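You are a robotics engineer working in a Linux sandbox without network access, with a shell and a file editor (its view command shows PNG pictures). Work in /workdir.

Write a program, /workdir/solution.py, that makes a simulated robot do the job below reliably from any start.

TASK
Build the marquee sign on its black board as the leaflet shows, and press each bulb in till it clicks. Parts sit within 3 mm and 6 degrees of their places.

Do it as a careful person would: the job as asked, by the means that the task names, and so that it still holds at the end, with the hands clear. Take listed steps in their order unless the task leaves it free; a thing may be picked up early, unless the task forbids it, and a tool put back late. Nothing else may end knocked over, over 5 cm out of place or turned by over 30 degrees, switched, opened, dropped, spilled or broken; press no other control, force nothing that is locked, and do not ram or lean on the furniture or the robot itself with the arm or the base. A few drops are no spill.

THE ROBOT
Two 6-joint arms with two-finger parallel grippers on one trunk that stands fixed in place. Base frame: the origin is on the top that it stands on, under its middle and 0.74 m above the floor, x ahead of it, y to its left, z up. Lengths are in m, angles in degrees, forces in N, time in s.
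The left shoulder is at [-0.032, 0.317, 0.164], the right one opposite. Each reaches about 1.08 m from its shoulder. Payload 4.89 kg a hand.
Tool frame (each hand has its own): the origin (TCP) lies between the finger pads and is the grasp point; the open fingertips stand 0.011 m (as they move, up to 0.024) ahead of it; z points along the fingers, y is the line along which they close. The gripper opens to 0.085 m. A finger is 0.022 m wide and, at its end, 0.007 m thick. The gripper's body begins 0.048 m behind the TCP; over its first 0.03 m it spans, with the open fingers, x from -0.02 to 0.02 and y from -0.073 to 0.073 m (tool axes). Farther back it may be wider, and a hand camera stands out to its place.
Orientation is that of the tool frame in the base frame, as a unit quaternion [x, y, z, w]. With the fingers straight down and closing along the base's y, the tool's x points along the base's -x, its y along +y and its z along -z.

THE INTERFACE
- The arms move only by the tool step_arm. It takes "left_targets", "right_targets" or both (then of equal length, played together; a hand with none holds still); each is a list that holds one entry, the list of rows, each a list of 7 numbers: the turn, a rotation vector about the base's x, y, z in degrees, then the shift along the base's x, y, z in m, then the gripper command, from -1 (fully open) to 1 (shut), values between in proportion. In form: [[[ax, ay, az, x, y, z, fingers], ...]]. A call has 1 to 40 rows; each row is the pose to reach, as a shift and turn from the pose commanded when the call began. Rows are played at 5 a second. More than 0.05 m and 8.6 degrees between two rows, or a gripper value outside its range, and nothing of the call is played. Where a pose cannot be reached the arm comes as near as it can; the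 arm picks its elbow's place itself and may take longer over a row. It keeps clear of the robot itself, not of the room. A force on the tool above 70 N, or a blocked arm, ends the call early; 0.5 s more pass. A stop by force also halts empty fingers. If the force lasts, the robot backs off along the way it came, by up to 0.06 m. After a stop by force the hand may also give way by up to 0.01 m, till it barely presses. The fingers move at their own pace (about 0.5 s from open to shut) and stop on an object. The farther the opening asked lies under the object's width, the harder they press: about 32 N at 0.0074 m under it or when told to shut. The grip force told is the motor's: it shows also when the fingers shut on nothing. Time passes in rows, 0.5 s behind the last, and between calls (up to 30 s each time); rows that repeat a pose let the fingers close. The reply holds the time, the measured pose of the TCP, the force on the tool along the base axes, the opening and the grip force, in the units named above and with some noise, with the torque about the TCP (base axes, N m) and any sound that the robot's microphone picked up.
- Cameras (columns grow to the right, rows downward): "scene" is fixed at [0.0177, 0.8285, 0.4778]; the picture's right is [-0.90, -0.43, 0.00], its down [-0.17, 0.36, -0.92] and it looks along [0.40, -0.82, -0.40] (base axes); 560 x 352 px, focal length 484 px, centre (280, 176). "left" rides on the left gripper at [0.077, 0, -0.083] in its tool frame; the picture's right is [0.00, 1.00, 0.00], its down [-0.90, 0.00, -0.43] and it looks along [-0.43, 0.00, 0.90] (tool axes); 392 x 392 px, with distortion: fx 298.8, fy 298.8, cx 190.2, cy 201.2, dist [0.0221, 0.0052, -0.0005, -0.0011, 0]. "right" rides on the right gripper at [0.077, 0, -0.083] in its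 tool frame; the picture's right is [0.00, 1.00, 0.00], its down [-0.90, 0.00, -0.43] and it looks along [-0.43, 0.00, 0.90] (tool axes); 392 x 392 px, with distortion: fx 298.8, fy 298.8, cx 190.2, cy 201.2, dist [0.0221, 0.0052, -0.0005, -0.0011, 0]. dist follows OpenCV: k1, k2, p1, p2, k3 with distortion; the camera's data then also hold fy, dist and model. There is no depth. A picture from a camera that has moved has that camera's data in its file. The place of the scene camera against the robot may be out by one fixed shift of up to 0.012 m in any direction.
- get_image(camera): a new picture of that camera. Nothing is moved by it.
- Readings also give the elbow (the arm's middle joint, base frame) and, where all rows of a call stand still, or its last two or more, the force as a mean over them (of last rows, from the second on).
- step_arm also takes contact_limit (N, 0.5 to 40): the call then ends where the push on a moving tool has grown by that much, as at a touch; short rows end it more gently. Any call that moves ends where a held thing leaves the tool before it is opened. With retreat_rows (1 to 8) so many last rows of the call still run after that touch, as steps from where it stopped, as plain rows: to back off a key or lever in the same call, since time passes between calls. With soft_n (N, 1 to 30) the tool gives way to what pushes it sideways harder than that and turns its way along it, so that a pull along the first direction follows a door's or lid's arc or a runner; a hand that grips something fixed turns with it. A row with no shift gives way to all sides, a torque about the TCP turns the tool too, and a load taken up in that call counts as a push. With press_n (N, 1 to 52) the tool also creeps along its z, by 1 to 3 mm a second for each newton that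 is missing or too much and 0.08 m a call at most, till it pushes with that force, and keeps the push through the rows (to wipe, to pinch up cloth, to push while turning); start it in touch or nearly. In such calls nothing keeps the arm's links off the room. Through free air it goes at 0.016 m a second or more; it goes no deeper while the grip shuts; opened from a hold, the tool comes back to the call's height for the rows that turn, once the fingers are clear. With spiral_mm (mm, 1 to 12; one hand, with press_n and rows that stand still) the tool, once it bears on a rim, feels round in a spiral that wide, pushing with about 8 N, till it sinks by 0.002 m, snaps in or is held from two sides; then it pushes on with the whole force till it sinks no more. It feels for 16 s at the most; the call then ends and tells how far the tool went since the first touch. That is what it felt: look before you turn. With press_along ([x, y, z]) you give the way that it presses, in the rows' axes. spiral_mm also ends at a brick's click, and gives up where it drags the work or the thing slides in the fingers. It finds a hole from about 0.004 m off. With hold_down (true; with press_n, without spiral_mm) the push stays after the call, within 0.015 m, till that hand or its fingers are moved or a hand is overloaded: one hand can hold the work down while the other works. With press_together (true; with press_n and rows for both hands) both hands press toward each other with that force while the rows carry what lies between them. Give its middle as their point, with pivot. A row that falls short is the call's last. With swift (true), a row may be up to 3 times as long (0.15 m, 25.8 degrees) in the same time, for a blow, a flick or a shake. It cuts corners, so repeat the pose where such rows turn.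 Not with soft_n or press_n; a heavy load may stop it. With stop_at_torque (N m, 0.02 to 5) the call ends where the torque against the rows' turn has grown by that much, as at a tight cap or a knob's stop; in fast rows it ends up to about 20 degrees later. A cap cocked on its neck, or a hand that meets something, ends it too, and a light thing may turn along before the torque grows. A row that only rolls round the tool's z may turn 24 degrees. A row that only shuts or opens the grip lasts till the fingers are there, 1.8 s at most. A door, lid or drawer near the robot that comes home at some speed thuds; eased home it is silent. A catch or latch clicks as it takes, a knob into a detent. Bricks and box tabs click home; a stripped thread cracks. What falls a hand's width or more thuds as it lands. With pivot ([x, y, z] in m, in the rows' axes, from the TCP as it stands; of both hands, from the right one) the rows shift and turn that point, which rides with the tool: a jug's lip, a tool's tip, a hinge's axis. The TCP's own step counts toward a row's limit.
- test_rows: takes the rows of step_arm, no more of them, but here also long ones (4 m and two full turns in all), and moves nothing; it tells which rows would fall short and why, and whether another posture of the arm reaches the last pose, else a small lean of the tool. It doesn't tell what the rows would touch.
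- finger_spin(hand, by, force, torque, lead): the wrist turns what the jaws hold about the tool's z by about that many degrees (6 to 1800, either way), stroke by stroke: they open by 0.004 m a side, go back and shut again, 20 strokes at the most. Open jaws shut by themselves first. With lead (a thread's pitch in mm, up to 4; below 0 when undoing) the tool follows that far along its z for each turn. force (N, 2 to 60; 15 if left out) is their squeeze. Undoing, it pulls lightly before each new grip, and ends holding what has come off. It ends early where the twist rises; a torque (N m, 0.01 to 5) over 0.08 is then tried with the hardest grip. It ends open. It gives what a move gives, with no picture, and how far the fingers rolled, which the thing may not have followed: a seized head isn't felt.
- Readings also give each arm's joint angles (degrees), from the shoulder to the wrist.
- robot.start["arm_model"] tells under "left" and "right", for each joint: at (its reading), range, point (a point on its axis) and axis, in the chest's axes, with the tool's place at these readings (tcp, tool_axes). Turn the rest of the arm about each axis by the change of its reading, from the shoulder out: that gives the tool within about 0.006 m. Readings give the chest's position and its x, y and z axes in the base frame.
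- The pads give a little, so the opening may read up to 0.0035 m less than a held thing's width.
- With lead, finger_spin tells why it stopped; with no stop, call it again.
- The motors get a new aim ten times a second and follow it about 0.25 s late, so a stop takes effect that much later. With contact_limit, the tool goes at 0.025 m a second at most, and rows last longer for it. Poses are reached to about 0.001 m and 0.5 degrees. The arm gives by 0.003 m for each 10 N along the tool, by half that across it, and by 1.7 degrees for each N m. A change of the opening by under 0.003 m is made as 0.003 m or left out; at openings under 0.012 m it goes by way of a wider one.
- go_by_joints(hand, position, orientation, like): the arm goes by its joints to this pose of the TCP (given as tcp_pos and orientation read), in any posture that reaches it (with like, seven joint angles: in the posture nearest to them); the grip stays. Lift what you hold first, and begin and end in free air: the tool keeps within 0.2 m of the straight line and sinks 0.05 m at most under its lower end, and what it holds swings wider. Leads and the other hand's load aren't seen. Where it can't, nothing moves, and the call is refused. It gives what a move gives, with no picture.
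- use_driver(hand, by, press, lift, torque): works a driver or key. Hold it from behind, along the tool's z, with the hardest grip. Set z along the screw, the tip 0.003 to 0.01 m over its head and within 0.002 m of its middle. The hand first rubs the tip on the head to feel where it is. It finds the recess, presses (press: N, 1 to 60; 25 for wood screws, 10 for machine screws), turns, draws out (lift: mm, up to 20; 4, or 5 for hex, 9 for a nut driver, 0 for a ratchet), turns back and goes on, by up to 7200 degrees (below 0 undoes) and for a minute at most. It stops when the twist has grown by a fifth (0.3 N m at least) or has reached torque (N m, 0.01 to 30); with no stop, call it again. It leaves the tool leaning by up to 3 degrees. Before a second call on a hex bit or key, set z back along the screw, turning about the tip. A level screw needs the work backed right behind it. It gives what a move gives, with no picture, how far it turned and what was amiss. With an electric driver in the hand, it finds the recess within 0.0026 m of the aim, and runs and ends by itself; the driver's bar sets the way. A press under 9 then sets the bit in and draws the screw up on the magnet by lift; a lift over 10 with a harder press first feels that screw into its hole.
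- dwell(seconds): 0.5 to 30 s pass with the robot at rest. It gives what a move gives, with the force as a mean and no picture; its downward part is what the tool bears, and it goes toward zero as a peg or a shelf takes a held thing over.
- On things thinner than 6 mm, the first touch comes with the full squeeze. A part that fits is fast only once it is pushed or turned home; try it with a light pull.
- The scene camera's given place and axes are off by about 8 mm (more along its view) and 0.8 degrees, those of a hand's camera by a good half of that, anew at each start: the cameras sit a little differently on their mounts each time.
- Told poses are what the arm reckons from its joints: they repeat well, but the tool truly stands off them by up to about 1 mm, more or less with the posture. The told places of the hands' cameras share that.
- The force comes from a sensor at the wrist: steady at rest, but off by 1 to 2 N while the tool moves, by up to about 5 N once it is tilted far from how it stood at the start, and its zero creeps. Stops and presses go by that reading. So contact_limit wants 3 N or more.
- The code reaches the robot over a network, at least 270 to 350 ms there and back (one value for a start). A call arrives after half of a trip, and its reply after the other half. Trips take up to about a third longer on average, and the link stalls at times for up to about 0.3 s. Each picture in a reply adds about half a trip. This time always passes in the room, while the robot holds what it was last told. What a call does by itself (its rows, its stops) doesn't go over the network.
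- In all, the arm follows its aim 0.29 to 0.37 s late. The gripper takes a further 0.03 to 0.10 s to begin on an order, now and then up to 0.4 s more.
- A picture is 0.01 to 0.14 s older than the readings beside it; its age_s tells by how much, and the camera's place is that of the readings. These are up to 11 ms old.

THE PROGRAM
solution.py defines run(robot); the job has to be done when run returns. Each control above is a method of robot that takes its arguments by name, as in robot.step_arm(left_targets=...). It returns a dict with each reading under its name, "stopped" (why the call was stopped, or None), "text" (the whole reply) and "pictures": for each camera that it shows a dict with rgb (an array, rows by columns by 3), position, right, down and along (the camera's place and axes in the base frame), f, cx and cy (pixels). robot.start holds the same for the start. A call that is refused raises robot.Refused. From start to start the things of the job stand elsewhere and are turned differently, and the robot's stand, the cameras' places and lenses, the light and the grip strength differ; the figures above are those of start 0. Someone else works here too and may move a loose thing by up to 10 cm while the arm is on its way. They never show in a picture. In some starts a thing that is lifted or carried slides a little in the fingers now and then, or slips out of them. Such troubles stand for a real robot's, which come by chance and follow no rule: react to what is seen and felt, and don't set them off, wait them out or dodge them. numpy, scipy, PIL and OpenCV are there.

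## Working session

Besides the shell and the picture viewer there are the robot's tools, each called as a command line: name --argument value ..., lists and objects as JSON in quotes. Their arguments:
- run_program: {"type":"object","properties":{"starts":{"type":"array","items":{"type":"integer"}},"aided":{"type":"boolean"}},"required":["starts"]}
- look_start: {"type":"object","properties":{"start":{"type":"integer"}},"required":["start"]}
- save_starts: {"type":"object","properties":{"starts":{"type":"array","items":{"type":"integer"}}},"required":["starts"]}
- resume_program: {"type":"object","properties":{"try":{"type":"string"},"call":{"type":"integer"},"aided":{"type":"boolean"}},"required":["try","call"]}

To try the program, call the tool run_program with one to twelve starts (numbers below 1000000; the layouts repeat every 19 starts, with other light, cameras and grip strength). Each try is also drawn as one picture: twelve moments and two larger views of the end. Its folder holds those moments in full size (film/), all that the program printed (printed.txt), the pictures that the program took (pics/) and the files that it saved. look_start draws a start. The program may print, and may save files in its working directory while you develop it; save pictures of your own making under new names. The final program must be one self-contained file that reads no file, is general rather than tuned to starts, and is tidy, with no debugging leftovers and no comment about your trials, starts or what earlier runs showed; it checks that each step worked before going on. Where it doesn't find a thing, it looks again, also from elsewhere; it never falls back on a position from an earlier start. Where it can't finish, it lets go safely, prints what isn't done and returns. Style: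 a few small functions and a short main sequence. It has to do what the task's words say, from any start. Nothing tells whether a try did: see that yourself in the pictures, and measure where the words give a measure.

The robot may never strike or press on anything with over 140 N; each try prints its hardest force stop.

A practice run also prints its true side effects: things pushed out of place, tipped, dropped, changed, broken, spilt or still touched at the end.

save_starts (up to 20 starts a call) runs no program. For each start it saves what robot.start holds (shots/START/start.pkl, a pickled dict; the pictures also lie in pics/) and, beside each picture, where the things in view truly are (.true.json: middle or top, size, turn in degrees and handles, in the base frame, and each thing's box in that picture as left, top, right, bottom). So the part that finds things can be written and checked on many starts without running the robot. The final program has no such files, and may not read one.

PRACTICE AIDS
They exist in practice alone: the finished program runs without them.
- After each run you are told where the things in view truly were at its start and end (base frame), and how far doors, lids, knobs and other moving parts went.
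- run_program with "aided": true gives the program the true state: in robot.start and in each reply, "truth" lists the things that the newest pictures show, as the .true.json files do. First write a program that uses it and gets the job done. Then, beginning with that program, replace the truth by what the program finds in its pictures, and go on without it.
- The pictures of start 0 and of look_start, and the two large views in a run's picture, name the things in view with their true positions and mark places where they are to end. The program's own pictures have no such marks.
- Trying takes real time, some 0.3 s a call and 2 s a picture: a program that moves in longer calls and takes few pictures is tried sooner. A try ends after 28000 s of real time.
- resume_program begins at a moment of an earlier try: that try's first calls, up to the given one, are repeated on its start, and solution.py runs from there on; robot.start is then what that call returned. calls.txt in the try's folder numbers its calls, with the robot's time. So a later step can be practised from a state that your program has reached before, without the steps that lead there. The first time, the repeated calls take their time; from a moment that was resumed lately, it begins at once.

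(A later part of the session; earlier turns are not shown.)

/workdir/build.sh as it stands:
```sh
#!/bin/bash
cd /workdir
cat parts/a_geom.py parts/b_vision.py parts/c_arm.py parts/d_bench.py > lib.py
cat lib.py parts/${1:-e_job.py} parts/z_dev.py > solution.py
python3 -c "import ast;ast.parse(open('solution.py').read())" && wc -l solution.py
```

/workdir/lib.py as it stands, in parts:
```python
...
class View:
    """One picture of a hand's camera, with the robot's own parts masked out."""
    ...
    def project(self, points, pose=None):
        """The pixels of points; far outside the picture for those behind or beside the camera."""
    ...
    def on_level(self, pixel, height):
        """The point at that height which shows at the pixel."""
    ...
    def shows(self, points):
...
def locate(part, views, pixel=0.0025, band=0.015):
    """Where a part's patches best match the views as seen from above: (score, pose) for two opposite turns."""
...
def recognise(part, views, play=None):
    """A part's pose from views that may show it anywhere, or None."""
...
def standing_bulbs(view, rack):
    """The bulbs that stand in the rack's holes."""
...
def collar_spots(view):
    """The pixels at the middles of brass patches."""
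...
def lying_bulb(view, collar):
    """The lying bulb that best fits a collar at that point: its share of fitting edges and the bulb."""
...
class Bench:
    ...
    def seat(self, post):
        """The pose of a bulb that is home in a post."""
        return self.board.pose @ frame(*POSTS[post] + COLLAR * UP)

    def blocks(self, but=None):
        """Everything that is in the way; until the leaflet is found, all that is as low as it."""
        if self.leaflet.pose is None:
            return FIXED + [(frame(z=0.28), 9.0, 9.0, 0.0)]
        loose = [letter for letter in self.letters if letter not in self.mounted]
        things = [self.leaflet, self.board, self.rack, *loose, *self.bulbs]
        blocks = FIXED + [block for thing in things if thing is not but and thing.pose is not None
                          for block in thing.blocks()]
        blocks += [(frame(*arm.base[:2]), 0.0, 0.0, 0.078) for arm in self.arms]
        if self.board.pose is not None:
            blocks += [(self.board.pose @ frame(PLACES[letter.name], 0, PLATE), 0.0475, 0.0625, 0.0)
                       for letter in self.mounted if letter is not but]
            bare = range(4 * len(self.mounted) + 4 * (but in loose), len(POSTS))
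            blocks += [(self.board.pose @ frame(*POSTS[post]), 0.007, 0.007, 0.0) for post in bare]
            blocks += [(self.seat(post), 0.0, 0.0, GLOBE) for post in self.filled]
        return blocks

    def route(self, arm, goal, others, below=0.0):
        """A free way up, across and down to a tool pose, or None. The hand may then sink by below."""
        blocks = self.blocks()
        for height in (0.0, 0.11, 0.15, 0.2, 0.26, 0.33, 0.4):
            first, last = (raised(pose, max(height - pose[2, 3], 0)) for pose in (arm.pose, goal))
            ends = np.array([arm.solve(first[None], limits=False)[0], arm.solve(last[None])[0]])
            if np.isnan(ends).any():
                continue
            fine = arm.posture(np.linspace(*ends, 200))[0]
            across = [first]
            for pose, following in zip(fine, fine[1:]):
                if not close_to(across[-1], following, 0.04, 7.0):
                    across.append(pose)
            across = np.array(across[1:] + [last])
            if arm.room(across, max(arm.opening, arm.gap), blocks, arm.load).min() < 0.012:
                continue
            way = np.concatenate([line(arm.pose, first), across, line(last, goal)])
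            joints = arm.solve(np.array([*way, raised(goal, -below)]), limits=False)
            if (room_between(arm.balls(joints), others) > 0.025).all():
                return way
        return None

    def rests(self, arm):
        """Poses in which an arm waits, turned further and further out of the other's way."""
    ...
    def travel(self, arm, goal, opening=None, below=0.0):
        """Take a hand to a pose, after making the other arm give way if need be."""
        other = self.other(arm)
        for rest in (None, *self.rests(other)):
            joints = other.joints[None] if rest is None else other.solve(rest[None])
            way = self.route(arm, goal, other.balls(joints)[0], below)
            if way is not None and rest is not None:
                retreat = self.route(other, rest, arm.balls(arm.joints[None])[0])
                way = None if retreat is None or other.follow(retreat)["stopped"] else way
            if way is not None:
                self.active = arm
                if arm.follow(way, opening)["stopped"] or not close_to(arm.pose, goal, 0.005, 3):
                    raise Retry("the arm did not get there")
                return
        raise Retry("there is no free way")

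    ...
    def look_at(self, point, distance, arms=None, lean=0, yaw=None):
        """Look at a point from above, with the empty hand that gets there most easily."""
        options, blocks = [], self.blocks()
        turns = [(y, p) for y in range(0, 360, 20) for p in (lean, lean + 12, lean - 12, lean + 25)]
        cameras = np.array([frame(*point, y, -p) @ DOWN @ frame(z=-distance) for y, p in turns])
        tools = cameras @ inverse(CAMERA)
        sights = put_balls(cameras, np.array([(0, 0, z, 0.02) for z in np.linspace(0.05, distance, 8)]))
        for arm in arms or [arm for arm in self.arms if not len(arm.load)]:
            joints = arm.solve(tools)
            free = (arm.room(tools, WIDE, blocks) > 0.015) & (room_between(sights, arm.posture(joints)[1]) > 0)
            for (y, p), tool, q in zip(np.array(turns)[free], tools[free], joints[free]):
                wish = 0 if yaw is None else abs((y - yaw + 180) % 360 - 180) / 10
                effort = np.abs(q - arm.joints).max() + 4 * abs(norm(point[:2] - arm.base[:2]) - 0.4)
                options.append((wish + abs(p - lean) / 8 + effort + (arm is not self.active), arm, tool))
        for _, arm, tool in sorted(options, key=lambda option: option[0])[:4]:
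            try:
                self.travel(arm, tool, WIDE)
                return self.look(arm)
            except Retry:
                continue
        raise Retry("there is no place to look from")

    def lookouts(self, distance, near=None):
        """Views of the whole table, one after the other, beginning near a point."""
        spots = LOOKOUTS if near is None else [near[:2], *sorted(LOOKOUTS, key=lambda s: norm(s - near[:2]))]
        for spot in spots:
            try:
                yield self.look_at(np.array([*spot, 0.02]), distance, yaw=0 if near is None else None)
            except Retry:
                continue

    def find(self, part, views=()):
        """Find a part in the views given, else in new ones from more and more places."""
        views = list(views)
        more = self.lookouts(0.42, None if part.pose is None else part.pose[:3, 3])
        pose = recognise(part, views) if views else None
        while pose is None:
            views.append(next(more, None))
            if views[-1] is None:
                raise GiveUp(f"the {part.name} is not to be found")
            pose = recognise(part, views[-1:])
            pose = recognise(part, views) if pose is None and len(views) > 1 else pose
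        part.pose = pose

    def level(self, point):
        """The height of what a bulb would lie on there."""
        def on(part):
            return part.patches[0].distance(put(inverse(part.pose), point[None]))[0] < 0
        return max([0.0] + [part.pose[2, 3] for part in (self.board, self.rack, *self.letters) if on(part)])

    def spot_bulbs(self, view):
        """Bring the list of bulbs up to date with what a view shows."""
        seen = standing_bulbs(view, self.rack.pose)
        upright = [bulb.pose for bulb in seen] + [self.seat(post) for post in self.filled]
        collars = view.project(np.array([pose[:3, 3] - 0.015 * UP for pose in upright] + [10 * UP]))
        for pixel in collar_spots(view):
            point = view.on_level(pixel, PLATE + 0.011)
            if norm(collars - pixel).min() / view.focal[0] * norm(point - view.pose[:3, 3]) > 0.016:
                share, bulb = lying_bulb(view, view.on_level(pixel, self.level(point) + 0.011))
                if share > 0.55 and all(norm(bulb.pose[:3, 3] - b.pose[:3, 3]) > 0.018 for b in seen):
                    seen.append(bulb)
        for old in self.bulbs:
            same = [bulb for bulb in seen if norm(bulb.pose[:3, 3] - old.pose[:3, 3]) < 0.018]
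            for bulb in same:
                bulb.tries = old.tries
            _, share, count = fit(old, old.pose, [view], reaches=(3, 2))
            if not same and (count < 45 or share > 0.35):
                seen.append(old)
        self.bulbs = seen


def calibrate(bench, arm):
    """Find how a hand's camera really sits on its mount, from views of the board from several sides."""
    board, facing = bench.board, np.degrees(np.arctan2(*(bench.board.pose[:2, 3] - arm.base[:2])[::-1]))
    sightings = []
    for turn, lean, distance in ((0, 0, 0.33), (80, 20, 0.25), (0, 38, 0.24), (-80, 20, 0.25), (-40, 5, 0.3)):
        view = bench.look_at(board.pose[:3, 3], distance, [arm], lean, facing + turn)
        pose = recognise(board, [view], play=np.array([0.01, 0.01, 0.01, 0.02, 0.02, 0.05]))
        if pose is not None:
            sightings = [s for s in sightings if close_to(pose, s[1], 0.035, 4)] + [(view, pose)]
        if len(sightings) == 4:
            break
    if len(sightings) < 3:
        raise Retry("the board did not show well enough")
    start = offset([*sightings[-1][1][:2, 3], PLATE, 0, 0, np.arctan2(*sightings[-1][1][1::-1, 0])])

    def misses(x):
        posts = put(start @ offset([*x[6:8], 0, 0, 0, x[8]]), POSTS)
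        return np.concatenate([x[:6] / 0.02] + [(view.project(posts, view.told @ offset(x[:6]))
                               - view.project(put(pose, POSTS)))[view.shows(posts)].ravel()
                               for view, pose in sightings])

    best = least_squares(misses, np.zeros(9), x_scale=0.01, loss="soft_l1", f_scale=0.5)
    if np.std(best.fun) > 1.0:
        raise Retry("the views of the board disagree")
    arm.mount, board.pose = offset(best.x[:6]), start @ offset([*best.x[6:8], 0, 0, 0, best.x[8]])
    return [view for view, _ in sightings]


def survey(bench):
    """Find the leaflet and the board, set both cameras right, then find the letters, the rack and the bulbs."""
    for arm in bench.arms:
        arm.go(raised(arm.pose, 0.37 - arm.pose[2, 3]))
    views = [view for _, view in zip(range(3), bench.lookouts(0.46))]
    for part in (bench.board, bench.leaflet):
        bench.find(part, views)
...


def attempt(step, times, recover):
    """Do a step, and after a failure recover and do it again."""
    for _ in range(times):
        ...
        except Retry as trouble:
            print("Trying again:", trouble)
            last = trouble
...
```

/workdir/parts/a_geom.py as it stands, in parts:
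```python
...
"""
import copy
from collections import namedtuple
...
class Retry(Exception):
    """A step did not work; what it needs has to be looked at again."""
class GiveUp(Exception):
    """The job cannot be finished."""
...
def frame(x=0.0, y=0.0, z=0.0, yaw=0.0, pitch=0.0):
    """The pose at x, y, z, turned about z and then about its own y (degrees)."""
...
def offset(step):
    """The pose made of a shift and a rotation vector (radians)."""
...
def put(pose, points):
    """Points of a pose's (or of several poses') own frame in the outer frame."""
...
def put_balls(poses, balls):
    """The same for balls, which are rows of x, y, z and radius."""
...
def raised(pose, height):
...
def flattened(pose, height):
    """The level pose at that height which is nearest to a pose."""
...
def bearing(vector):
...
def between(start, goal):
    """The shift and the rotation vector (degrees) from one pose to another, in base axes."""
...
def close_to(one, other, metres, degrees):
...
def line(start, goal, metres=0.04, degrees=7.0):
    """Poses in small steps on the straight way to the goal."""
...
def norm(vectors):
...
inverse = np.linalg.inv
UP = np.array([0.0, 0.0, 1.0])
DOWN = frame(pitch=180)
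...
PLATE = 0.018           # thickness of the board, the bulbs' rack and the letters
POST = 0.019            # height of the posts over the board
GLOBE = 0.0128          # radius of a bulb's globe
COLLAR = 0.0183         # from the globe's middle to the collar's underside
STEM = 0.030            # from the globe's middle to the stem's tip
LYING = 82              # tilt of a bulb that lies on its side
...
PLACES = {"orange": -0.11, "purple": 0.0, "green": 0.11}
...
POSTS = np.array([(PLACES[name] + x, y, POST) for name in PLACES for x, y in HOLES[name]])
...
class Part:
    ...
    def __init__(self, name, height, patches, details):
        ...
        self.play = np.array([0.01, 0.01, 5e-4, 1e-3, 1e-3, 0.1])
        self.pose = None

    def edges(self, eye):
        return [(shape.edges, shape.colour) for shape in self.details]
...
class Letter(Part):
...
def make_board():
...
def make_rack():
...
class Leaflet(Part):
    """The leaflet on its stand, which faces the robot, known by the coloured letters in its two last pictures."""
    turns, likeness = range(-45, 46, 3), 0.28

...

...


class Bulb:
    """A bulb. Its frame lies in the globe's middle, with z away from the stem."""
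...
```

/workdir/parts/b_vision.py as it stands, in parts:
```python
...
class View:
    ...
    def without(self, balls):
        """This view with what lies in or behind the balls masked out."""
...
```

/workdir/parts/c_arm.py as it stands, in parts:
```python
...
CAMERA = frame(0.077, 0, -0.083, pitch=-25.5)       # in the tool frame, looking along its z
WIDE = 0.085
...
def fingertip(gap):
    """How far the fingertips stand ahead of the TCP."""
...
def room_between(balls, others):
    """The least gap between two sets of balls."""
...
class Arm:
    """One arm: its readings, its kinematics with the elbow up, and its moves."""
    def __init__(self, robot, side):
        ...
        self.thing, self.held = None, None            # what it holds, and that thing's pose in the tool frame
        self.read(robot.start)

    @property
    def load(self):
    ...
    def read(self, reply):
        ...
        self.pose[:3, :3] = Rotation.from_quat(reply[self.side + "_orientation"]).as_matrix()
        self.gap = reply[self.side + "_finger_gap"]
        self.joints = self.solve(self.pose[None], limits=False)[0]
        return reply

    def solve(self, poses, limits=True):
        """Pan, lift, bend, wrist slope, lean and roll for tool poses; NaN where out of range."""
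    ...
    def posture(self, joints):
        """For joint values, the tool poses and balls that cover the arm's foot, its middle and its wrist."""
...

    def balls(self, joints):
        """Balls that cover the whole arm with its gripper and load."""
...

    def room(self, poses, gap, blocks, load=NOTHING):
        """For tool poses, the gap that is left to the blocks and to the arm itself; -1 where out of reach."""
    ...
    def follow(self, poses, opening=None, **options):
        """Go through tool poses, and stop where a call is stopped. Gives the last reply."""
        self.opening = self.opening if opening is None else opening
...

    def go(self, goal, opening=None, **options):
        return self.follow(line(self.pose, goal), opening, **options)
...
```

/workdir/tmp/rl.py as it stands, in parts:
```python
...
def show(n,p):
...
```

```bash
cd /workdir && python3 - <<'EOF'
p='parts/a_geom.py'; s=open(p).read()
s=s.replace('''        self.pose = None

    def edges''','''        self.pose, self.tries = None, 0

    def edges''')
open(p,'w').write(s)
p='parts/c_arm.py'; s=open(p).read()
s=s.replace('''        self.read(robot.start)

    @property''','''        self.clicked = False
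        self.read(robot.start)

    @property''')
s=s.replace('''        self.gap = reply[self.side + "_finger_gap"]
''','''        self.gap = reply[self.side + "_finger_gap"]
        self.clicked |= any(sound in str(reply.get("heard")) for sound in ("snap", "click"))
''')
a=s.index('    def go(self')
s=s[:a]+'''    def go(self, goal):
        return self.follow(line(self.pose, goal))

    def touch(self, via, goal, force):
        """Go slowly to the goal by way of another pose. Tells whether something stopped the hand."""
        way = [*line(self.pose, via, 0.004, 2.0), *line(via, goal, 0.0025)]
        return bool(self.follow(way, contact_limit=force)["stopped"])

    def press(self, force, **options):
        self.follow([self.pose] * 4, press_n=force, press_along=[0, 0, -1], **options)

    def set_fingers(self, opening):
        self.follow([self.pose] * 3, opening)

    def check_hold(self):
        if self.gap < 0.003:
            raise Retry(f"the {self.thing.name} has slipped out of the fingers")


'''
s=s.replace('''        """Go through tool poses, and stop where a call is stopped. Gives the last reply."""''','''        """Go through tool poses, but no further once a call is stopped. Gives the last reply."""''')
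s=s.replace('''        self.clicked |= any(sound in str(reply.get("heard")) for sound in ("snap", "click"))
''','''        self.clicked |= any(sound in str(reply.get("heard")) for sound in ("snap", "click"))
''')
open(p,'w').write(s)
EOF
cat > parts/d_bench.py <<'EOF'
# ---------------------------------------------------------------- the bench: what is where, and how to get there

FIXED = [(frame(), 9.0, 9.0, 0.0), (frame(z=1.5), 0.0, 0.0, 0.07)]      # the table and the robot's mast
LOOKOUTS = [(0.38, 0.3), (0.4, 0.0), (0.38, -0.3), (0.22, 0.15), (0.22, -0.15), (0.55, 0.15), (0.55, -0.15),
            (0.3, 0.5), (0.3, -0.5), (0.6, 0.45), (0.6, -0.45)]


class Bench:
    def __init__(self, robot):
        self.robot = robot
        self.arms = [Arm(robot, "left"), Arm(robot, "right")]
        self.active = self.arms[0]
        self.board, self.rack, self.leaflet = make_board(), make_rack(), Leaflet()
        self.letters = [Letter(colour) for colour in PLACES]
        self.bulbs = []           # those that are not in the sign yet
        self.mounted = []         # the letters on the board
        self.filled = []          # the posts with a bulb

    def other(self, arm):
        return self.arms[arm is self.arms[0]]

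    def seat(self, post):
        """The pose of a bulb that is home in a post."""
        return self.board.pose @ frame(*POSTS[post] + COLLAR * UP)

    def blocks(self, but=None):
        """Everything that is in the way; until the leaflet is found, all that is as low as it."""
        if self.leaflet.pose is None:
            return FIXED + [(frame(z=0.28), 9.0, 9.0, 0.0)]
        blocks = FIXED + [(frame(*arm.base[:2]), 0.0, 0.0, 0.078) for arm in self.arms]
        for thing in (self.leaflet, self.board, self.rack, *self.letters, *self.bulbs):
            if thing.pose is not None and thing not in (but, self.arms[0].thing, self.arms[1].thing):
                blocks += thing.blocks()
        bare = [post for post in range(len(POSTS)) if self.letters[post // 4] not in (but, *self.mounted)]
        blocks += [(self.board.pose @ frame(*POSTS[post]), 0.007, 0.007, 0.0) for post in bare]
        return blocks + [(self.seat(post), 0.0, 0.0, GLOBE) for post in self.filled]

    def route(self, arm, goal, others, below=0.0):
        """A free way up, across and down to a tool pose, or None. The hand may then sink by below."""
        blocks = self.blocks()
        for height in (0.0, 0.11, 0.15, 0.2, 0.26, 0.33, 0.4):
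            first, last = (raised(pose, max(height - pose[2, 3], 0)) for pose in (arm.pose, goal))
            ends = np.array([arm.solve(first[None], limits=False)[0], arm.solve(last[None])[0]])
            if np.isnan(ends).any():
                continue
            fine = arm.posture(np.linspace(*ends, 200))[0]
            across = [first]
            for pose, following in zip(fine, fine[1:]):
                if not close_to(across[-1], following, 0.04, 7.0):
                    across.append(pose)
            across = np.array(across[1:] + [last])
            if arm.room(across, max(arm.opening, arm.gap), blocks, arm.load).min() < 0.012:
                continue
            way = np.concatenate([line(arm.pose, first), across, line(last, goal)])
            joints = arm.solve(np.array([*way, raised(goal, -below)]), limits=False)
            if (room_between(arm.balls(joints), others) > 0.025).all():
                return way
        return None

    def travel(self, arm, goal, opening=None, below=0.0):
        """Take a hand to a pose, after making the other arm give way if need be."""
        other = self.other(arm)
        for rest in (None, *other.rests()):
            joints = other.joints[None] if rest is None else other.solve(rest[None])
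            way = self.route(arm, goal, other.balls(joints)[0], below)
            if way is not None and rest is not None:
                retreat = self.route(other, rest, arm.balls(arm.joints[None])[0])
                way = None if retreat is None or other.follow(retreat)["stopped"] else way
            if way is not None:
                self.active = arm
                if arm.follow(way, opening)["stopped"] or not close_to(arm.pose, goal, 0.005, 3):
                    raise Retry("the hand did not get there")
                return
        raise Retry("there is no free way")

    def look(self, arm):
        other = self.other(arm)
        body = np.vstack([other.balls(other.joints[None])[0], arm.posture(arm.joints[None])[1][0]])
        return View(self.robot.get_image(camera=arm.side)["pictures"][arm.side], arm).without(body)

    def look_at(self, point, distance, arms=None, lean=0, yaw=None):
        """Look at a point from above, with the empty hand that gets there most easily."""
        options, blocks = [], self.blocks()
        turns = [(y, p) for y in range(0, 360, 20) for p in (lean, lean + 12, lean - 12, lean + 25)]
        cameras = np.array([frame(*point, y, -p) @ DOWN @ frame(z=-distance) for y, p in turns])
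        tools = cameras @ inverse(CAMERA)
        sights = put_balls(cameras, np.array([(0, 0, z, 0.02) for z in np.linspace(0.05, distance, 8)]))
        for arm in arms or [arm for arm in self.arms if not arm.thing]:
            joints = arm.solve(tools)
            free = (arm.room(tools, WIDE, blocks) > 0.015) & (room_between(sights, arm.posture(joints)[1]) > 0)
            for (y, p), tool, q in zip(np.array(turns)[free], tools[free], joints[free]):
                wish = 0 if yaw is None else abs((y - yaw + 180) % 360 - 180) / 10
                effort = np.abs(q - arm.joints).max() + 4 * abs(norm(point[:2] - arm.base[:2]) - 0.4)
                options.append((wish + abs(p - lean) / 8 + effort + (arm is not self.active), arm, tool))
        for _, arm, tool in sorted(options, key=lambda option: option[0])[:4]:
            try:
                self.travel(arm, tool, WIDE, below=distance / 3)
                return self.look(arm)
            except Retry:
                continue
        raise Retry("there is no place to look from")

    def lookouts(self, distance, near=None):
        """Views of the whole table, one after the other, beginning near a point."""
        spots = LOOKOUTS if near is None else [near[:2], *sorted(LOOKOUTS, key=lambda s: norm(s - near[:2]))]
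        for spot in spots:
            try:
                yield self.look_at(np.array([*spot, 0.02]), distance, yaw=0 if near is None else None)
            except Retry:
                continue

    def find(self, part, views=()):
        """Find a part in the views given, else in new ones from more and more places."""
        views = list(views)
        more = self.lookouts(0.42, None if part.pose is None else part.pose[:3, 3])
        pose = recognise(part, views) if views else None
        while pose is None:
            views.append(next(more, None))
            if views[-1] is None:
                raise GiveUp(f"the {part.name} is not to be found")
            pose = recognise(part, views[-1:])
            pose = recognise(part, views) if pose is None and len(views) > 1 else pose
        self.place(part, pose)

    def place(self, part, pose):
        """Note where a part is. The letters on the board go with it."""
        if part in (self.board, self.rack):
            pose = flattened(pose, PLATE)
        for letter in self.mounted if part is self.board else ():
            letter.pose = pose @ inverse(part.pose) @ letter.pose
        part.pose = pose

    def track(self, part, view):
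        """Bring a part up to date with a view. Tells whether it is still there; if not, it is found anew."""
        match = fit(part, part.pose, [view])
        if match.count > 60 and match.share < 0.4:
            self.find(part)
            return False
        if match.count > 60:
            self.place(part, match.pose)
        return True

    def inspect(self, part, distance, arms=None):
        """A close view of a part, which is brought up to date with it."""
        for _ in range(3):
            view = self.look_at(part.pose[:3, 3], distance, arms)
            if self.track(part, view):
                return view
        raise Retry(f"the {part.name} does not show well enough")

    def level(self, point):
        """The height of what a bulb would lie on there."""
        def on(part):
            return part.patches[0].distance(put(inverse(part.pose), point[None]))[0] < 0
        return max([0.0] + [part.pose[2, 3] for part in (self.board, self.rack, *self.letters) if on(part)])

    def spot_bulbs(self, view):
        """Bring the list of bulbs up to date with what a view shows."""
        seen = standing_bulbs(view, self.rack.pose)
        upright = [bulb.pose for bulb in seen] + [self.seat(post) for post in self.filled]
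        collars = view.project(np.array([pose[:3, 3] - 0.015 * UP for pose in upright] + [10 * UP]))
        for pixel in collar_spots(view):
            point = view.on_level(pixel, PLATE + 0.011)
            if norm(collars - pixel).min() / view.focal[0] * norm(point - view.pose[:3, 3]) > 0.016:
                share, bulb = lying_bulb(view, view.on_level(pixel, self.level(point) + 0.011))
                if share > 0.55 and all(norm(bulb.pose[:3, 3] - b.pose[:3, 3]) > 0.018 for b in seen):
                    seen.append(bulb)
        for old in self.bulbs:
            same = [bulb for bulb in seen if norm(bulb.pose[:3, 3] - old.pose[:3, 3]) < 0.018]
            for bulb in same:
                bulb.tries = old.tries
            _, share, count = fit(old, old.pose, [view], reaches=(3, 2))
            if not same and (count < 45 or share > 0.35):
                seen.append(old)
        self.bulbs = seen


def calibrate(bench, arm):
    """Find how a hand's camera really sits on its mount, from views of the board from several sides."""
    board, facing = bench.board, bearing(bench.board.pose[:3, 3] - arm.base)
    sightings = []
    for turn, lean, distance in ((0, 0, 0.33), (80, 20, 0.27), (0, 35, 0.27), (-80, 20, 0.27), (-40, 5, 0.3)):
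        view = bench.look_at(board.pose[:3, 3], distance, [arm], lean, facing + turn)
        pose = recognise(board, [view], play=np.array([0.01, 0.01, 0.01, 0.02, 0.02, 0.05]))
        if pose is not None:
            sightings = [s for s in sightings if close_to(pose, s[1], 0.035, 4)] + [(view, pose)]
        if len(sightings) == 4:
            break
    if len(sightings) < 3:
        raise Retry("the board did not show well enough")
    start = flattened(sightings[-1][1], PLATE)
    shown = [POSTS[view.shows(put(pose, POSTS))] for view, pose in sightings]

    def misses(x):
        mount, place = offset(x[:6]), start @ offset([*x[6:8], 0, 0, 0, x[8]])
        return np.concatenate([x[:6] / 0.02] + [
            (view.project(put(place, posts), view.told @ mount) - view.project(put(pose, posts))).ravel()
            for (view, pose), posts in zip(sightings, shown)])

    best = least_squares(misses, np.zeros(9), x_scale=0.01, loss="soft_l1", f_scale=0.5)
    if np.std(best.fun) > 1.0:
        raise Retry("the views of the board disagree")
    arm.mount, board.pose = offset(best.x[:6]), start @ offset([*best.x[6:8], 0, 0, 0, best.x[8]])


def survey(bench):
    """Find the leaflet and the board, set both cameras right, then find the letters, the rack and the bulbs."""
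    for arm in bench.arms:
        arm.go(raised(arm.pose, 0.37 - arm.pose[2, 3]))
    views = [view for _, view in zip(range(3), bench.lookouts(0.46))]
    for part in (bench.board, bench.leaflet):
        bench.find(part, views)
    for arm in (bench.active, bench.other(bench.active)):
        attempt(lambda: calibrate(bench, arm), 3, lambda: bench.find(bench.board))
    for part in (bench.leaflet, bench.rack, *bench.letters):
        bench.find(part, views)
    for view in views:
        bench.spot_bulbs(view)


def attempt(step, times, recover):
    """Do a step, and after a failure recover and do it again."""
    for left in reversed(range(times)):
        try:
            return step()
        except Retry as trouble:
            if not left:
                raise
            print("Trying again:", trouble)
            recover()


EOF
python3 - <<'EOF'
p='/workdir/parts/c_arm.py'; s=open(p).read()
s=s.replace('''    def balls(self, joints):''','''    def rests(self):
        """Poses in which the arm waits, turned further and further out of the other's way."""
        return self.posture(np.radians([(pan, -8, 100, 90, 0, 0) for pan in (-25, -70, 0, -115, -160)]))[0]

    def balls(self, joints):''')
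open(p,'w').write(s)
EOF
cat > parts/e_job.py <<'EOF'
# ---------------------------------------------------------------- taking, bringing and letting go

Plan = namedtuple("Plan", "ease arm thing grip width spare")      # the grip is the tool's pose in the thing's frame


def pinches(frames, width, reach, aside=0.0):
    """Grips that point down the frames' z and close along their y, with the tips that far past their origins."""
    return np.array(frames) @ DOWN @ frame(aside, 0, reach - fingertip(width)), width


def letter_grips(letter):
    """An O is taken by a side wall, the B by its middle bar."""
    if letter.round:
        return [pinches([frame(x, yaw=yaw) for x in (-0.03375, 0.03375) for yaw in (90, -90)], 0.0275, 0.011)]
    return [pinches([frame(yaw=yaw) for yaw in (0, 180)], 0.0236, 0.011)]


def slanted_grips(upright):
    """Grips on the globe from which the hand's camera sees the stem, so that the bulb can go into a post."""
    yaws = range(0, 360, 20) if upright else [0]
    return [pinches([frame(yaw=yaw, pitch=-35) for yaw in yaws], 2 * GLOBE, 0.007, 0.003)]


def overhead_grips():
    """Grips from above on a lying bulb: by the globe, by the collar, by the stem and by its two ends."""
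    def at(*places):
        return [frame(pitch=-LYING) @ frame(along, yaw=yaw) @ frame(aside, yaw=flip)
                for along, yaw, aside in places for flip in (0, 180)]
    globe = at((0, 0, 0), (0, 0, 0.006), (0, 0, -0.006), (0, 18, 0), (0, -18, 0), (0, 32, 0.006), (0, -32, 0.006))
    return [pinches(globe, 2 * GLOBE, 0.008), pinches(at((-0.023, 0, 0)), 0.0188, 0.008),
            pinches(at((-0.0315, 0, 0)), 0.0076, 0.009), pinches(at((-0.0085, 90, 0)), 0.0425, 0.009)]


def ease(bench, arm, thing, tools, width, spare):
    """How easily a hand gets into and out of tool poses round a thing; -1 where it cannot."""
    blocks = bench.blocks(but=thing)
    rooms = np.array([arm.room(tools, width, blocks)] + [arm.room(tools @ frame(z=-back), width + spare, blocks)
                                                         for back in (0, 0.007, 0.014, 0.025, 0.045)])
    effort = np.abs(arm.solve(tools) - arm.joints).max(1) + 2 * (arm is not bench.active)
    return np.where(rooms.min(0) > 0.0012, np.minimum(rooms, spare / 2).mean(0) - 1e-4 * effort, -1)


def plan_grip(bench, thing, grips, homes=()):
    """The easiest way to take a thing that also lets it be put at one of its homes; after a failure, the next."""
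    plans = []
    for arm, (poses, width), spare in itertools.product(bench.arms, grips, (0.012, 0.006)):
        eases = ease(bench, arm, thing, thing.pose @ poses, width, spare)
        if len(homes):
            eases = np.minimum(eases, np.max([ease(bench, arm, thing, home @ poses, width, spare)
                                              for home in homes], axis=0))
        plans += [Plan(value, arm, thing, pose, width, spare) for value, pose in zip(eases, poses) if value > 0]
    plans.sort(key=lambda plan: -plan.ease)
    return plans[thing.tries // 2 % len(plans)] if plans else None


def take(bench, plan, view):
    """Take a thing that a view has just shown, after a second look from close by."""
    _, arm, thing, grip, width, spare = plan
    thing.tries += 1
    bench.travel(arm, thing.pose @ grip @ frame(z=-0.045), width + spare, below=0.04)
    match = fit(thing, thing.pose, [view, bench.look(arm)], reaches=(6, 4, 3, 2))
    if match.share < 0.45:
        raise Retry(f"the {thing.name} is no longer where it was")
    thing.pose, goal = match.pose, match.pose @ grip
    arm.touch(goal @ frame(z=-0.032), goal, 5)
    if not close_to(arm.pose, goal, 0.003, 3):
        arm.go(goal @ frame(z=-0.045))
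        raise Retry(f"the fingers met something on the way to the {thing.name}")
    arm.set_fingers(0.0)
    if not -0.0045 < arm.gap - width < 0.003:
        arm.set_fingers(width + spare)
        arm.go(goal @ frame(z=-0.045))
        raise Retry(f"the fingers did not get hold of the {thing.name}")
    arm.thing, arm.held = thing, inverse(arm.pose) @ thing.pose
    arm.go(raised(arm.pose, 0.03))
    arm.check_hold()


def easiest(bench, arm, places, bonus=0.0):
    """Of several places for what a hand holds, the one where it is easiest to let go."""
    eases = np.minimum(ease(bench, arm, arm.thing, places @ inverse(arm.held), arm.gap, 0.008), 1 + bonus)
    if eases.max() < 0:
        raise Retry(f"there is no room to put the {arm.thing.name}")
    return places[eases.argmax()]


def bring(bench, arm, homes, clear):
    """Bring what a hand holds over a home on the board, by what its camera shows of both.

    It ends that far above the home. Gives the tool's pose with the thing at home.
    """
    home = inverse(bench.board.pose) @ easiest(bench, arm, bench.board.pose @ homes)
    bench.travel(arm, raised(bench.board.pose @ home @ inverse(arm.held), clear + 0.03), below=0.05)
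    for _ in range(3):
        arm.check_hold()
        view = bench.look(arm)
        held = fit(arm.thing, arm.pose @ arm.held, [view], arm.thing.slip, (16, 10, 6, 3, 2))
        hiding = [put_balls(held.pose, arm.thing.balls)] + [put_balls(bench.seat(post), Bulb.balls[:2])
                                                            for post in bench.filled]
        board = fit(bench.board, bench.board.pose, [view.without(np.vstack(hiding))],
                    np.array([0.002, 0.002, 0.002, 0.005, 0.005, 0.01]), (6, 4, 3, 2))
        if held.share < 0.4:
            raise Retry(f"the {arm.thing.name} does not show in the hand as it should")
        if board.count > 40 and board.share < 0.25:
            raise Retry("the board is no longer where it was")
        arm.held = inverse(arm.pose) @ held.pose
        goal = board.pose @ home @ inverse(arm.held)
        if close_to(arm.pose, raised(goal, clear), 0.004, 4):
            break
        if arm.touch(raised(goal, clear + 0.015), raised(goal, clear), 6):
            raise Retry("the hand met something over the board")
    return goal


def let_go(arm):
    arm.set_fingers(arm.gap + 0.01)
    arm.thing.pose, arm.thing = arm.pose @ arm.held, None
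    arm.go(arm.pose @ frame(z=-0.035))


def lay_down(bench, arm):
    """Lay a letter back where it was taken, or a bulb on the rack where a slanted grip can take it."""
    thing, places, next_grip = arm.thing, arm.thing.pose[None], 0.0
    if isinstance(thing, Bulb):
        places = bench.rack.pose @ np.array([frame(x, y, GLOBE, yaw, LYING) for x in (-0.058, 0, 0.058)
                                             for y in (-0.029, 0.029) for yaw in range(0, 360, 30)])
        (grip, width), = slanted_grips(upright=False)
        next_grip = np.max([ease(bench, hand, thing, places @ grip, width, 0.012) for hand in bench.arms], 0) - 1
    goal = easiest(bench, arm, places, next_grip) @ inverse(arm.held)
    bench.travel(arm, raised(goal, 0.04), below=0.04)
    arm.touch(raised(goal, 0.02), raised(goal, -0.003), 4)
    let_go(arm)
    if isinstance(thing, Bulb):
        bench.bulbs[bench.bulbs.index(thing)] = Bulb(thing.pose)


def recover(bench):
    """After a failure: empty the hands, and look again at the board, the rack and where a thing fell."""
    for arm in bench.arms:
        if arm.thing and arm.gap < 0.003:
            arm.thing.pose, arm.thing = flattened(arm.pose @ arm.held, 0.03), None
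        elif arm.thing:
            arm.go(raised(arm.pose, 0.04))
            lay_down(bench, arm)
    for part in (bench.board, bench.rack):
        bench.spot_bulbs(bench.inspect(part, 0.33))


# ---------------------------------------------------------------- the job

def sits(bench, letter):
    """Whether a letter lies flat on the board at its place, by a new look."""
    bench.track(bench.board, bench.inspect(letter, 0.24))
    return any(close_to(letter.pose, bench.board.pose @ home, 0.003, 4) for home in letter.homes)


def set_letter(bench, letter):
    view = bench.inspect(letter, 0.2)
    plan = plan_grip(bench, letter, letter_grips(letter), bench.board.pose @ letter.homes)
    if plan is None:
        raise Retry(f"no hand can take the {letter.name}")
    take(bench, plan, view)
    arm = plan.arm
    goal = bring(bench, arm, letter.homes, POST + 0.007)
    arm.touch(raised(goal, POST + 0.004), raised(goal, -0.002), 8)
    if arm.pose[2, 3] > goal[2, 3] + 0.002:
        arm.press(14, spiral_mm=4)
    arm.check_hold()
    if arm.pose[2, 3] > goal[2, 3] + 0.006:
        raise Retry(f"the {letter.name} did not go over its posts")
    let_go(arm)
    if not sits(bench, letter):
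        raise Retry(f"the {letter.name} does not sit right")
    bench.mounted.append(letter)


def plan_bulb(bench, bulbs):
    """The bulb to take next and how: one with room for a slanted grip, else one that is laid on the rack first."""
    for (least, tries), slanted in itertools.product(((0.0035, 2), (0.0, 4), (0.0, 99)), (True, False)):
        for bulb in sorted(bulbs, key=lambda bulb: (bulb.tries, not bulb.upright)):
            if bulb.tries < tries and (slanted or not bulb.upright):
                plan = plan_grip(bench, bulb, slanted_grips(bulb.upright) if slanted else overhead_grips())
                if plan and plan.ease > least:
                    return plan, slanted
    return None, False


def fetch_bulb(bench):
    """Take a bulb in a slanted grip. Gives the arm that holds it."""
    search = bench.lookouts(0.3, bench.rack.pose[:3, 3])
    for _ in range(2 * len(LOOKOUTS)):
        plan, _ = plan_bulb(bench, bench.bulbs)
        view = bench.look_at(plan.thing.pose[:3, 3], 0.22) if plan else next(search, None)
        if view is None:
            break
        if not bench.track(bench.rack, view):
            continue
        bench.spot_bulbs(view)
        near = [bulb for bulb in bench.bulbs if plan and norm(bulb.pose[:3, 3] - plan.thing.pose[:3, 3]) < 0.04]
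        plan, slanted = plan_bulb(bench, near)
        if plan:
            take(bench, plan, view)
            plan.thing.upright = False
            if slanted:
                return plan.arm
            lay_down(bench, plan.arm)
    raise Retry("no bulb is to be found where a hand can take it")


def set_bulb(bench, post):
    arm = fetch_bulb(bench)
    homes = np.array([frame(*POSTS[post] + COLLAR * UP, yaw) for yaw in range(0, 360, 15)])
    goal = bring(bench, arm, homes, STEM - COLLAR + 0.007)
    arm.clicked = False
    arm.touch(raised(goal, STEM - COLLAR + 0.004), raised(goal, 0.004), 4)
    arm.press(30, spiral_mm=4)
    if not arm.clicked:
        raise Retry("the bulb did not click")
    bench.bulbs.remove(arm.thing)
    bench.filled.append(post)
    let_go(arm)


def withdraw(bench):
    """Lay down what is still held and take both hands up and away."""
    for arm in (bench.active, bench.other(bench.active)):
        try:
            if arm.thing and arm.gap > 0.003:
                lay_down(bench, arm)
            bench.travel(arm, arm.rests()[0], WIDE)
        except (Retry, bench.robot.Refused) as trouble:
            print(f"The {arm.side} hand stays where it is: {trouble}")


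def run(robot):
    bench = Bench(robot)
    try:
        survey(bench)
        for letter in bench.letters:
            attempt(lambda: set_letter(bench, letter), 6, lambda: recover(bench))
        for post in range(len(POSTS)):
            attempt(lambda: set_bulb(bench, post), 6, lambda: recover(bench))
        print("The sign is built.")
    except (Retry, GiveUp, robot.Refused) as trouble:
        print(f"Not done: {3 - len(bench.mounted)} letters and {12 - len(bench.filled)} bulbs, because {trouble}.")
    withdraw(bench)
EOF
sed -i 's/^import copy$/import copy\nimport itertools/' parts/a_geom.py
cat > parts/z_dev.py <<'EOF'


# ---- development wrapper
import pickle, time, traceback
np.set_printoptions(precision=4,suppress=True,linewidth=160)
_L=[]; _R=[None]
def _say(*a):
    _L.append(f'[{len(_R[0].log)}] '+' '.join(str(x) for x in a))
def _p(p): return f'{p[:3,3]} {Rotation.from_matrix(p[:3,:3]).as_euler("ZYX",degrees=True).round(1)}'
class _Rec:
    def __init__(s, robot):
        s._r=robot; s.start=robot.start; s.Refused=robot.Refused; s.log=[]; s.fits=[]
    def __getattr__(s, name):
        def f(**kw):
            rep=getattr(s._r,name)(**kw); s.log.append((name,kw,rep))
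            if rep.get('stopped') or rep.get('heard'): _say('   stop:',str(rep.get('stopped'))[:90],'| heard',rep.get('heard'))
            return rep
        return f
def _wrap(name,desc):
    g=globals(); f=g[name]
    def w(*a,**k):
        _say(name,desc(*a,**k)); return f(*a,**k)
    g[name]=w
_wrap('take',lambda b,p,v:f'{p.thing.name} {p.arm.side} ease {p.ease:.4f} w {p.width:.4f} sp {p.spare} at {_p(p.thing.pose)} known {len(b.bulbs)}')
_wrap('set_bulb',lambda b,p:p); _wrap('lay_down',lambda b,a:a.side); _wrap('recover',lambda b:''); _wrap('let_go',lambda a:f'{_p(a.pose@a.held)} gap {a.gap}')
_fit=fit
def fit(thing,start,views,play=None,reaches=(8,5,3,2,2)):
    m=_fit(thing,start,views,play,reaches); who=traceback.extract_stack(limit=2)[0].name
    if who in ('take','bring','track','check_sign','seated'):
        s,t=between(start,m.pose); _say(f'   {who} {thing.name} share {m.share:.2f} n {m.count} moved {(s*1000).round(1)} {t.round(1)}')
        _R[0].fits.append((len(_R[0].log),who,thing.name,start,m.pose,m.share,m.count))
    return m
_find=Bench.find
def _f(s,part,views=()):
    _find(s,part,views); _say('find',part.name,_p(part.pose))
Bench.find=_f
_cal=calibrate
def calibrate(b,a):
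    _cal(b,a); _say('cal',a.side,_p(a.mount),'board',_p(b.board.pose)); _R[0].fits.append((len(_R[0].log),'cal',a.side,a.mount))
_print=print
def print(*a):
    _say(*a); _print(f'[{len(_R[0].log)}]',*a)
_run=run
def run(robot):
    r=_R[0]=_Rec(robot); t=time.process_time()
    try: _run(r)
    except Exception: _L.append(traceback.format_exc()); _print(traceback.format_exc()[-500:])
    finally:
        pickle.dump((r.start,r.log),open('log.pkl','wb')); pickle.dump(r.fits,open('fits.pkl','wb')); open('trace.txt','w').write('\n'.join(_L)+'\n')
        _print('cpu',round(time.process_time()-t),'calls',len(r.log),'pics',sum(l[0]=='get_image' for l in r.log))
EOF
./build.sh; cp solution.py tmp/sol.py; cat lib.py parts/e_job.py > tmp/job.py
cat > tmp/plan19.py <<'EOF'
from rl import *
from job import *
def truth(s):
    T={}
    for f in glob.glob(f'/workdir/shots/{s}/pics/*.true.json'):
        for t in json.load(open(f))['things']: T[(t['name'],tuple(t['centre']))]=t
    return list(T.values())
def bench_of(s):
    class R: pass
    r=R(); r.start=pickle.load(open(f'/workdir/shots/{s}/start.pkl','rb')); b=Bench(r); k=0
    for t in truth(s):
        c=t['centre']; n=t['name']
        if n=='marquee board': b.board.pose=frame(c[0],c[1],PLATE,t['yaw'])
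        if 'fittings' in n: b.rack.pose=frame(c[0],c[1],PLATE,t['yaw']+(90 if t['size'][0]<t['size'][1] else 0))
        if 'leaflet' in n: b.leaflet.pose=frame(c[0],c[1],0.041,t['yaw']+90)@frame(-0.0965)
        if 'letter' in n: b.letters[k].pose=frame(c[0],c[1],c[2]+0.009,t['yaw']); k+=1
        if 'bulb' in n:
            p=frame(*c,t['yaw']-90,t['tilt'])@frame(z=0.0087)
            if t['tilt']>50: p[2,3]=GLOBE
            b.bulbs.append(Bulb(p))
    return b
if __name__=='__main__':
  for s in map(int,sys.argv[1:]):
    b=bench_of(s); t=time.time(); out=[]
    if b.leaflet.pose is None: b.leaflet.pose=frame(0.505,-0.04,0.041); out.append('noleaf')
    if b.rack.pose is None or b.board.pose is None: print(s,'no rack/board'); continue
    for l in b.letters:
        if l.pose is not None:
            p=plan_grip(b,l,letter_grips(l),b.board.pose@l.homes); out.append('L-' if p is None else f'L{p.arm.side[0]}{p.ease*1000:.1f}')
        l.pose=b.board.pose@l.homes[0]; b.mounted.append(l)
    n=len(b.bulbs)
    for post in range(n):
        p,sl=plan_bulb(b,b.bulbs)
        if p is None: out.append(f'STUCK {[u.pose[:2,3] for u in b.bulbs]}'); break
        b.active=p.arm
        out.append(('U' if p.thing.upright else 'S' if sl else f'O{p.width*1000:.0f}')+f'{p.arm.side[0]}{p.ease*1000:.1f}')
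        g=p.grip if sl else slanted_grips(False)[0][0][0]
        homes=b.board.pose@np.array([frame(*POSTS[post]+COLLAR*UP,y) for y in range(0,360,15)])
        e=ease(b,p.arm,p.thing,homes@g,0.0252,0.008).max()
        if e<0.003: out.append(f'place{e:.4f}')
        b.bulbs.remove(p.thing); b.filled.append(post)
    print(s,n,' '.join(out),round(time.time()-t))
EOF
cd tmp; (python3 plan19.py 0 1 2 3 4 5 6 7 8 9 > o1.txt 2>&1 &  python3 plan19.py 10 11 12 13 14 15 16 17 18 > o2.txt 2>&1; wait); cat o1.txt o2.txt
```

```text
1163 solution.py
0 no rack/board
1 no rack/board
2 no rack/board
3 no rack/board
4 no rack/board
5 10 Ll5.9 L- Ll5.9 Ul5.4 Ul5.4 Ul5.4 Ul5.4 Ul5.4 Sl4.6 Sl4.1 O42l3.4 STUCK [array([ 0.4864, -0.1905]), array([ 0.4845, -0.2635])] 7
6 no rack/board
7 no rack/board
8 no rack/board
9 10 Ll5.8 L- Ll5.9 Ul5.4 Ul5.4 Ul5.4 Ul5.4 Sr4.5 Sr4.7 O8r5.2 O19r5.6 O26r5.7 O42r5.5 6
10 10 Ll5.9 L- Ll5.9 Ul5.4 Ul5.4 Ul5.4 Ul5.4 Ul5.4 Sr4.4 O26r5.5 STUCK [array([ 0.4872, -0.1677]), array([ 0.2919, -0.1294]), array([ 0.3605, -0.1233])] 9
11 no rack/board
12 no rack/board
13 no rack/board
14 no rack/board
15 no rack/board
16 no rack/board
17 no rack/board
18 10 Ll5.9 Ll5.2 Ul5.4 Ul5.4 O8l4.9 O26l5.7 O26l5.7 O19l5.6 O26l5.7 O26l5.6 O19r5.4 O26r5.7 6
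```

```bash
cd /workdir/tmp && cat > t3.py <<'EOF'
from plan19 import *
b=bench_of(5)
for l in b.letters: show(l.name,l.pose)
l=b.letters[0]; l.pose=b.board.pose@l.homes[0]; b.mounted.append(l)
l=b.letters[1]; (poses,w),=letter_grips(l)
for arm in b.arms:
    print(arm.side,ease(b,arm,l,l.pose@poses,w,0.006),[ease(b,arm,l,b.board.pose@h@poses,w,0.006) for h in l.homes])
    print(np.degrees(arm.solve(l.pose@poses)))
for t in truth(5): print(t['name'],t['centre'],t['yaw'],t['size'])
EOF
python3 t3.py
```

```text
orange letter (array([0.396, 0.324, 0.03 ]), array([-89.,   0.,   0.]))
purple letter (array([0.242, 0.322, 0.03 ]), array([-89.,   0.,   0.]))
green letter (array([0.442, 0.511, 0.027]), array([-119.,    0.,    0.]))
left [-1. -1. -1. -1.] [array([-1.    , -1.    ,  0.0028,  0.0028]), array([ 0.0028,  0.0028, -1.    , -1.    ])]
[[nan nan nan nan nan nan]
 [nan nan nan nan nan nan]
 [nan nan nan nan nan nan]
 [nan nan nan nan nan nan]]
right [-1. -1. -1. -1.] [array([-1.    , -1.    ,  0.0025,  0.0027]), array([ 0.0027,  0.0025, -1.    , -1.    ])]
[[  67.1574   49.8364   63.2392   90.       -0.       66.1574]
 [  67.1574   49.8364   63.2392   90.        0.     -113.8426]
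 [  64.9906   41.3936   79.0052   90.       -0.       63.9906]
 [  64.9906   41.3936   79.0052   90.        0.     -116.0094]]
marquee board [0.269, 0.092, 0.019] 164.0 [0.35, 0.17, 0.037]
marquee letter [0.396, 0.324, 0.021] -89.0 [0.095, 0.125, 0.018]
marquee letter [0.242, 0.322, 0.021] -89.0 [0.095, 0.125, 0.018]
marquee letter [0.442, 0.511, 0.018] -119.0 [0.095, 0.125, 0.018]
globe bulb [0.264, -0.176, 0.027] -90.0 [0.026, 0.024, 0.043]
globe bulb [0.264, -0.292, 0.027] -90.0 [0.026, 0.024, 0.043]
globe bulb [0.259, -0.119, 0.011] -174.0 [0.026, 0.024, 0.043]
globe bulb [0.322, -0.234, 0.027] -90.0 [0.026, 0.024, 0.043]
globe bulb [0.322, -0.292, 0.027] -90.0 [0.026, 0.024, 0.043]
globe bulb [0.488, -0.182, 0.011] -11.0 [0.026, 0.024, 0.043]
globe bulb [0.483, -0.272, 0.011] 170.0 [0.026, 0.024, 0.043]
globe bulb [0.38, -0.292, 0.027] -90.0 [0.026, 0.024, 0.043]
globe bulb [0.464, -0.08, 0.011] 1.0 [0.026, 0.024, 0.043]
globe bulb [0.496, -0.305, 0.011] -21.0 [0.026, 0.024, 0.043]
marquee leaflet [0.614, 0.068, 0.133] -88.0 [0.42, 0.193, 0.265]
marquee fittings board [0.351, -0.234, 0.009] -90.0 [0.179, 0.239, 0.018]
```

run_program --starts '[0]' --aided true

```text
start 0: the program ran to its end; ended at 119 s after 48 calls; force stops 0; side effects: none; picture: runs/006_start0/film.png
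truly, at the start (base frame, m): marquee board middle [0.279, -0.029, 0.019], turned -123.0 degrees; marquee letter middle [0.43, 0.253, 0.021], turned -92.0 degrees; marquee letter middle [0.2, 0.309, 0.019], turned -15.0 degrees; marquee letter middle [0.505, 0.388, 0.021], turned 72.0 degrees; globe bulb middle [0.245, -0.274, 0.027], turned -89.0 degrees; globe bulb middle [0.246, -0.332, 0.027], turned -89.0 degrees; globe bulb middle [0.246, -0.39, 0.027], turned -89.0 degrees; globe bulb middle [0.303, -0.273, 0.027], turned -89.0 degrees; globe bulb middle [0.304, -0.331, 0.027], turned -89.0 degrees; globe bulb middle [0.304, -0.389, 0.027], turned -89.0 degrees; globe bulb middle [0.361, -0.273, 0.027], turned -89.0 degrees; globe bulb middle [0.362, -0.331, 0.027], turned -89.0 degrees; globe bulb middle [0.362, -0.389, 0.027], turned -89.0 degrees; globe bulb middle [0.419, -0.272, 0.027], turned -89.0 degrees; globe bulb middle [0.487, -0.249, 0.011], turned -167.0 degrees; globe bulb middle [0.42, -0.388, 0.027], turned -89.0 degrees
truly, at the end (base frame, m): marquee board middle [0.279, -0.029, 0.019], turned -123.0 degrees; marquee letter middle [0.43, 0.253, 0.021], turned -92.0 degrees; marquee letter middle [0.2, 0.309, 0.019], turned -15.0 degrees; marquee letter middle [0.505, 0.388, 0.021], turned 72.0 degrees; globe bulb middle [0.303, -0.273, 0.027], turned -89.0 degrees; globe bulb middle [0.304, -0.331, 0.027], turned -89.0 degrees; globe bulb middle [0.361, -0.273, 0.027], turned -89.0 degrees; globe bulb middle [0.362, -0.331, 0.027], turned -89.0 degrees; globe bulb middle [0.362, -0.389, 0.027], turned -89.0 degrees; globe bulb middle [0.419, -0.272, 0.027], turned -89.0 degrees; globe bulb middle [0.487, -0.249, 0.011], turned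 -167.0 degrees; globe bulb middle [0.42, -0.388, 0.027], turned -89.0 degrees; marquee parts board middle [0.355, 0.319, 0.006], turned -92.0 degrees; marquee fittings board middle [0.332, -0.332, 0.009], turned -89.0 degrees
[22] Trying again: the board did not show well enough
[34] Trying again: the board did not show well enough
[46] Not done: 3 letters and 12 bulbs, because the board did not show well enough.
cpu 20 calls 48 pics 22
```

```bash
cd /workdir/tmp && cat ../runs/006_start0/trace.txt; python3 rl.py 006_start0 0 12 0.8 4; cat > t2.py <<'EOF'
from rl import *
from lib import *
b,V=views('006_start0')
for i in range(3,12):
    s,p=locate(b.board,[V[i]]); print(i,round(s,2),[ (round(m.share,2),m.count) for m in (fit(b.board,p@frame(yaw=y),[V[i]],np.array([0.01, 0.01, 0.01, 0.02, 0.02, 0.05])) for y in (0,180))],end=' '); show('',p)
EOF
python3 t2.py
```

```text
[12] find board [ 0.2707 -0.0299  0.018 ] [-122.6    0.     0. ]
[12] find leaflet [ 0.506 -0.042  0.041] [0. 0. 0.]
[22] Trying again: the board did not show well enough
[24] find board [ 0.2818 -0.0211  0.018 ] [-122.6    0.     0. ]
[34] Trying again: the board did not show well enough
[36] find board [ 0.2821 -0.0208  0.018 ] [-122.6    0.     0. ]
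[46] Not done: 3 letters and 12 bulbs, because the board did not show well enough.
3 0.19 [(np.float64(0.31), 220), (np.float64(0.45), 187)]  (array([ 0.284, -0.021,  0.018]), array([57.,  0.,  0.]))
4 0.45 [(np.float64(0.58), 625), (np.float64(0.97), 624)]  (array([ 0.272, -0.03 ,  0.018]), array([57.,  0.,  0.]))
5 0.43 [(np.float64(0.56), 615), (np.float64(0.92), 585)]  (array([ 0.272, -0.027,  0.018]), array([57.,  0.,  0.]))
6 0.35 [(np.float64(0.28), 549), (np.float64(0.32), 552)]  (array([ 0.275, -0.018,  0.018]), array([57.,  0.,  0.]))
7 0.34 [(np.float64(0.25), 530), (np.float64(0.3), 479)]  (array([0.278, 0.   , 0.018]), array([57.,  0.,  0.]))
8 0.33 [(np.float64(0.33), 515), (np.float64(0.37), 513)]  (array([ 0.29 , -0.018,  0.018]), array([57.,  0.,  0.]))
9 0.42 [(np.float64(0.45), 607), (np.float64(0.88), 610)]  (array([ 0.281, -0.015,  0.018]), array([57.,  0.,  0.]))
10 0.53 [(np.float64(0.57), 633), (np.float64(0.92), 633)]  (array([ 0.284, -0.018,  0.018]), array([57.,  0.,  0.]))
11 0.43 [(np.float64(0.59), 581), (np.float64(0.94), 580)]  (array([ 0.272, -0.027,  0.018]), array([57.,  0.,  0.]))
```

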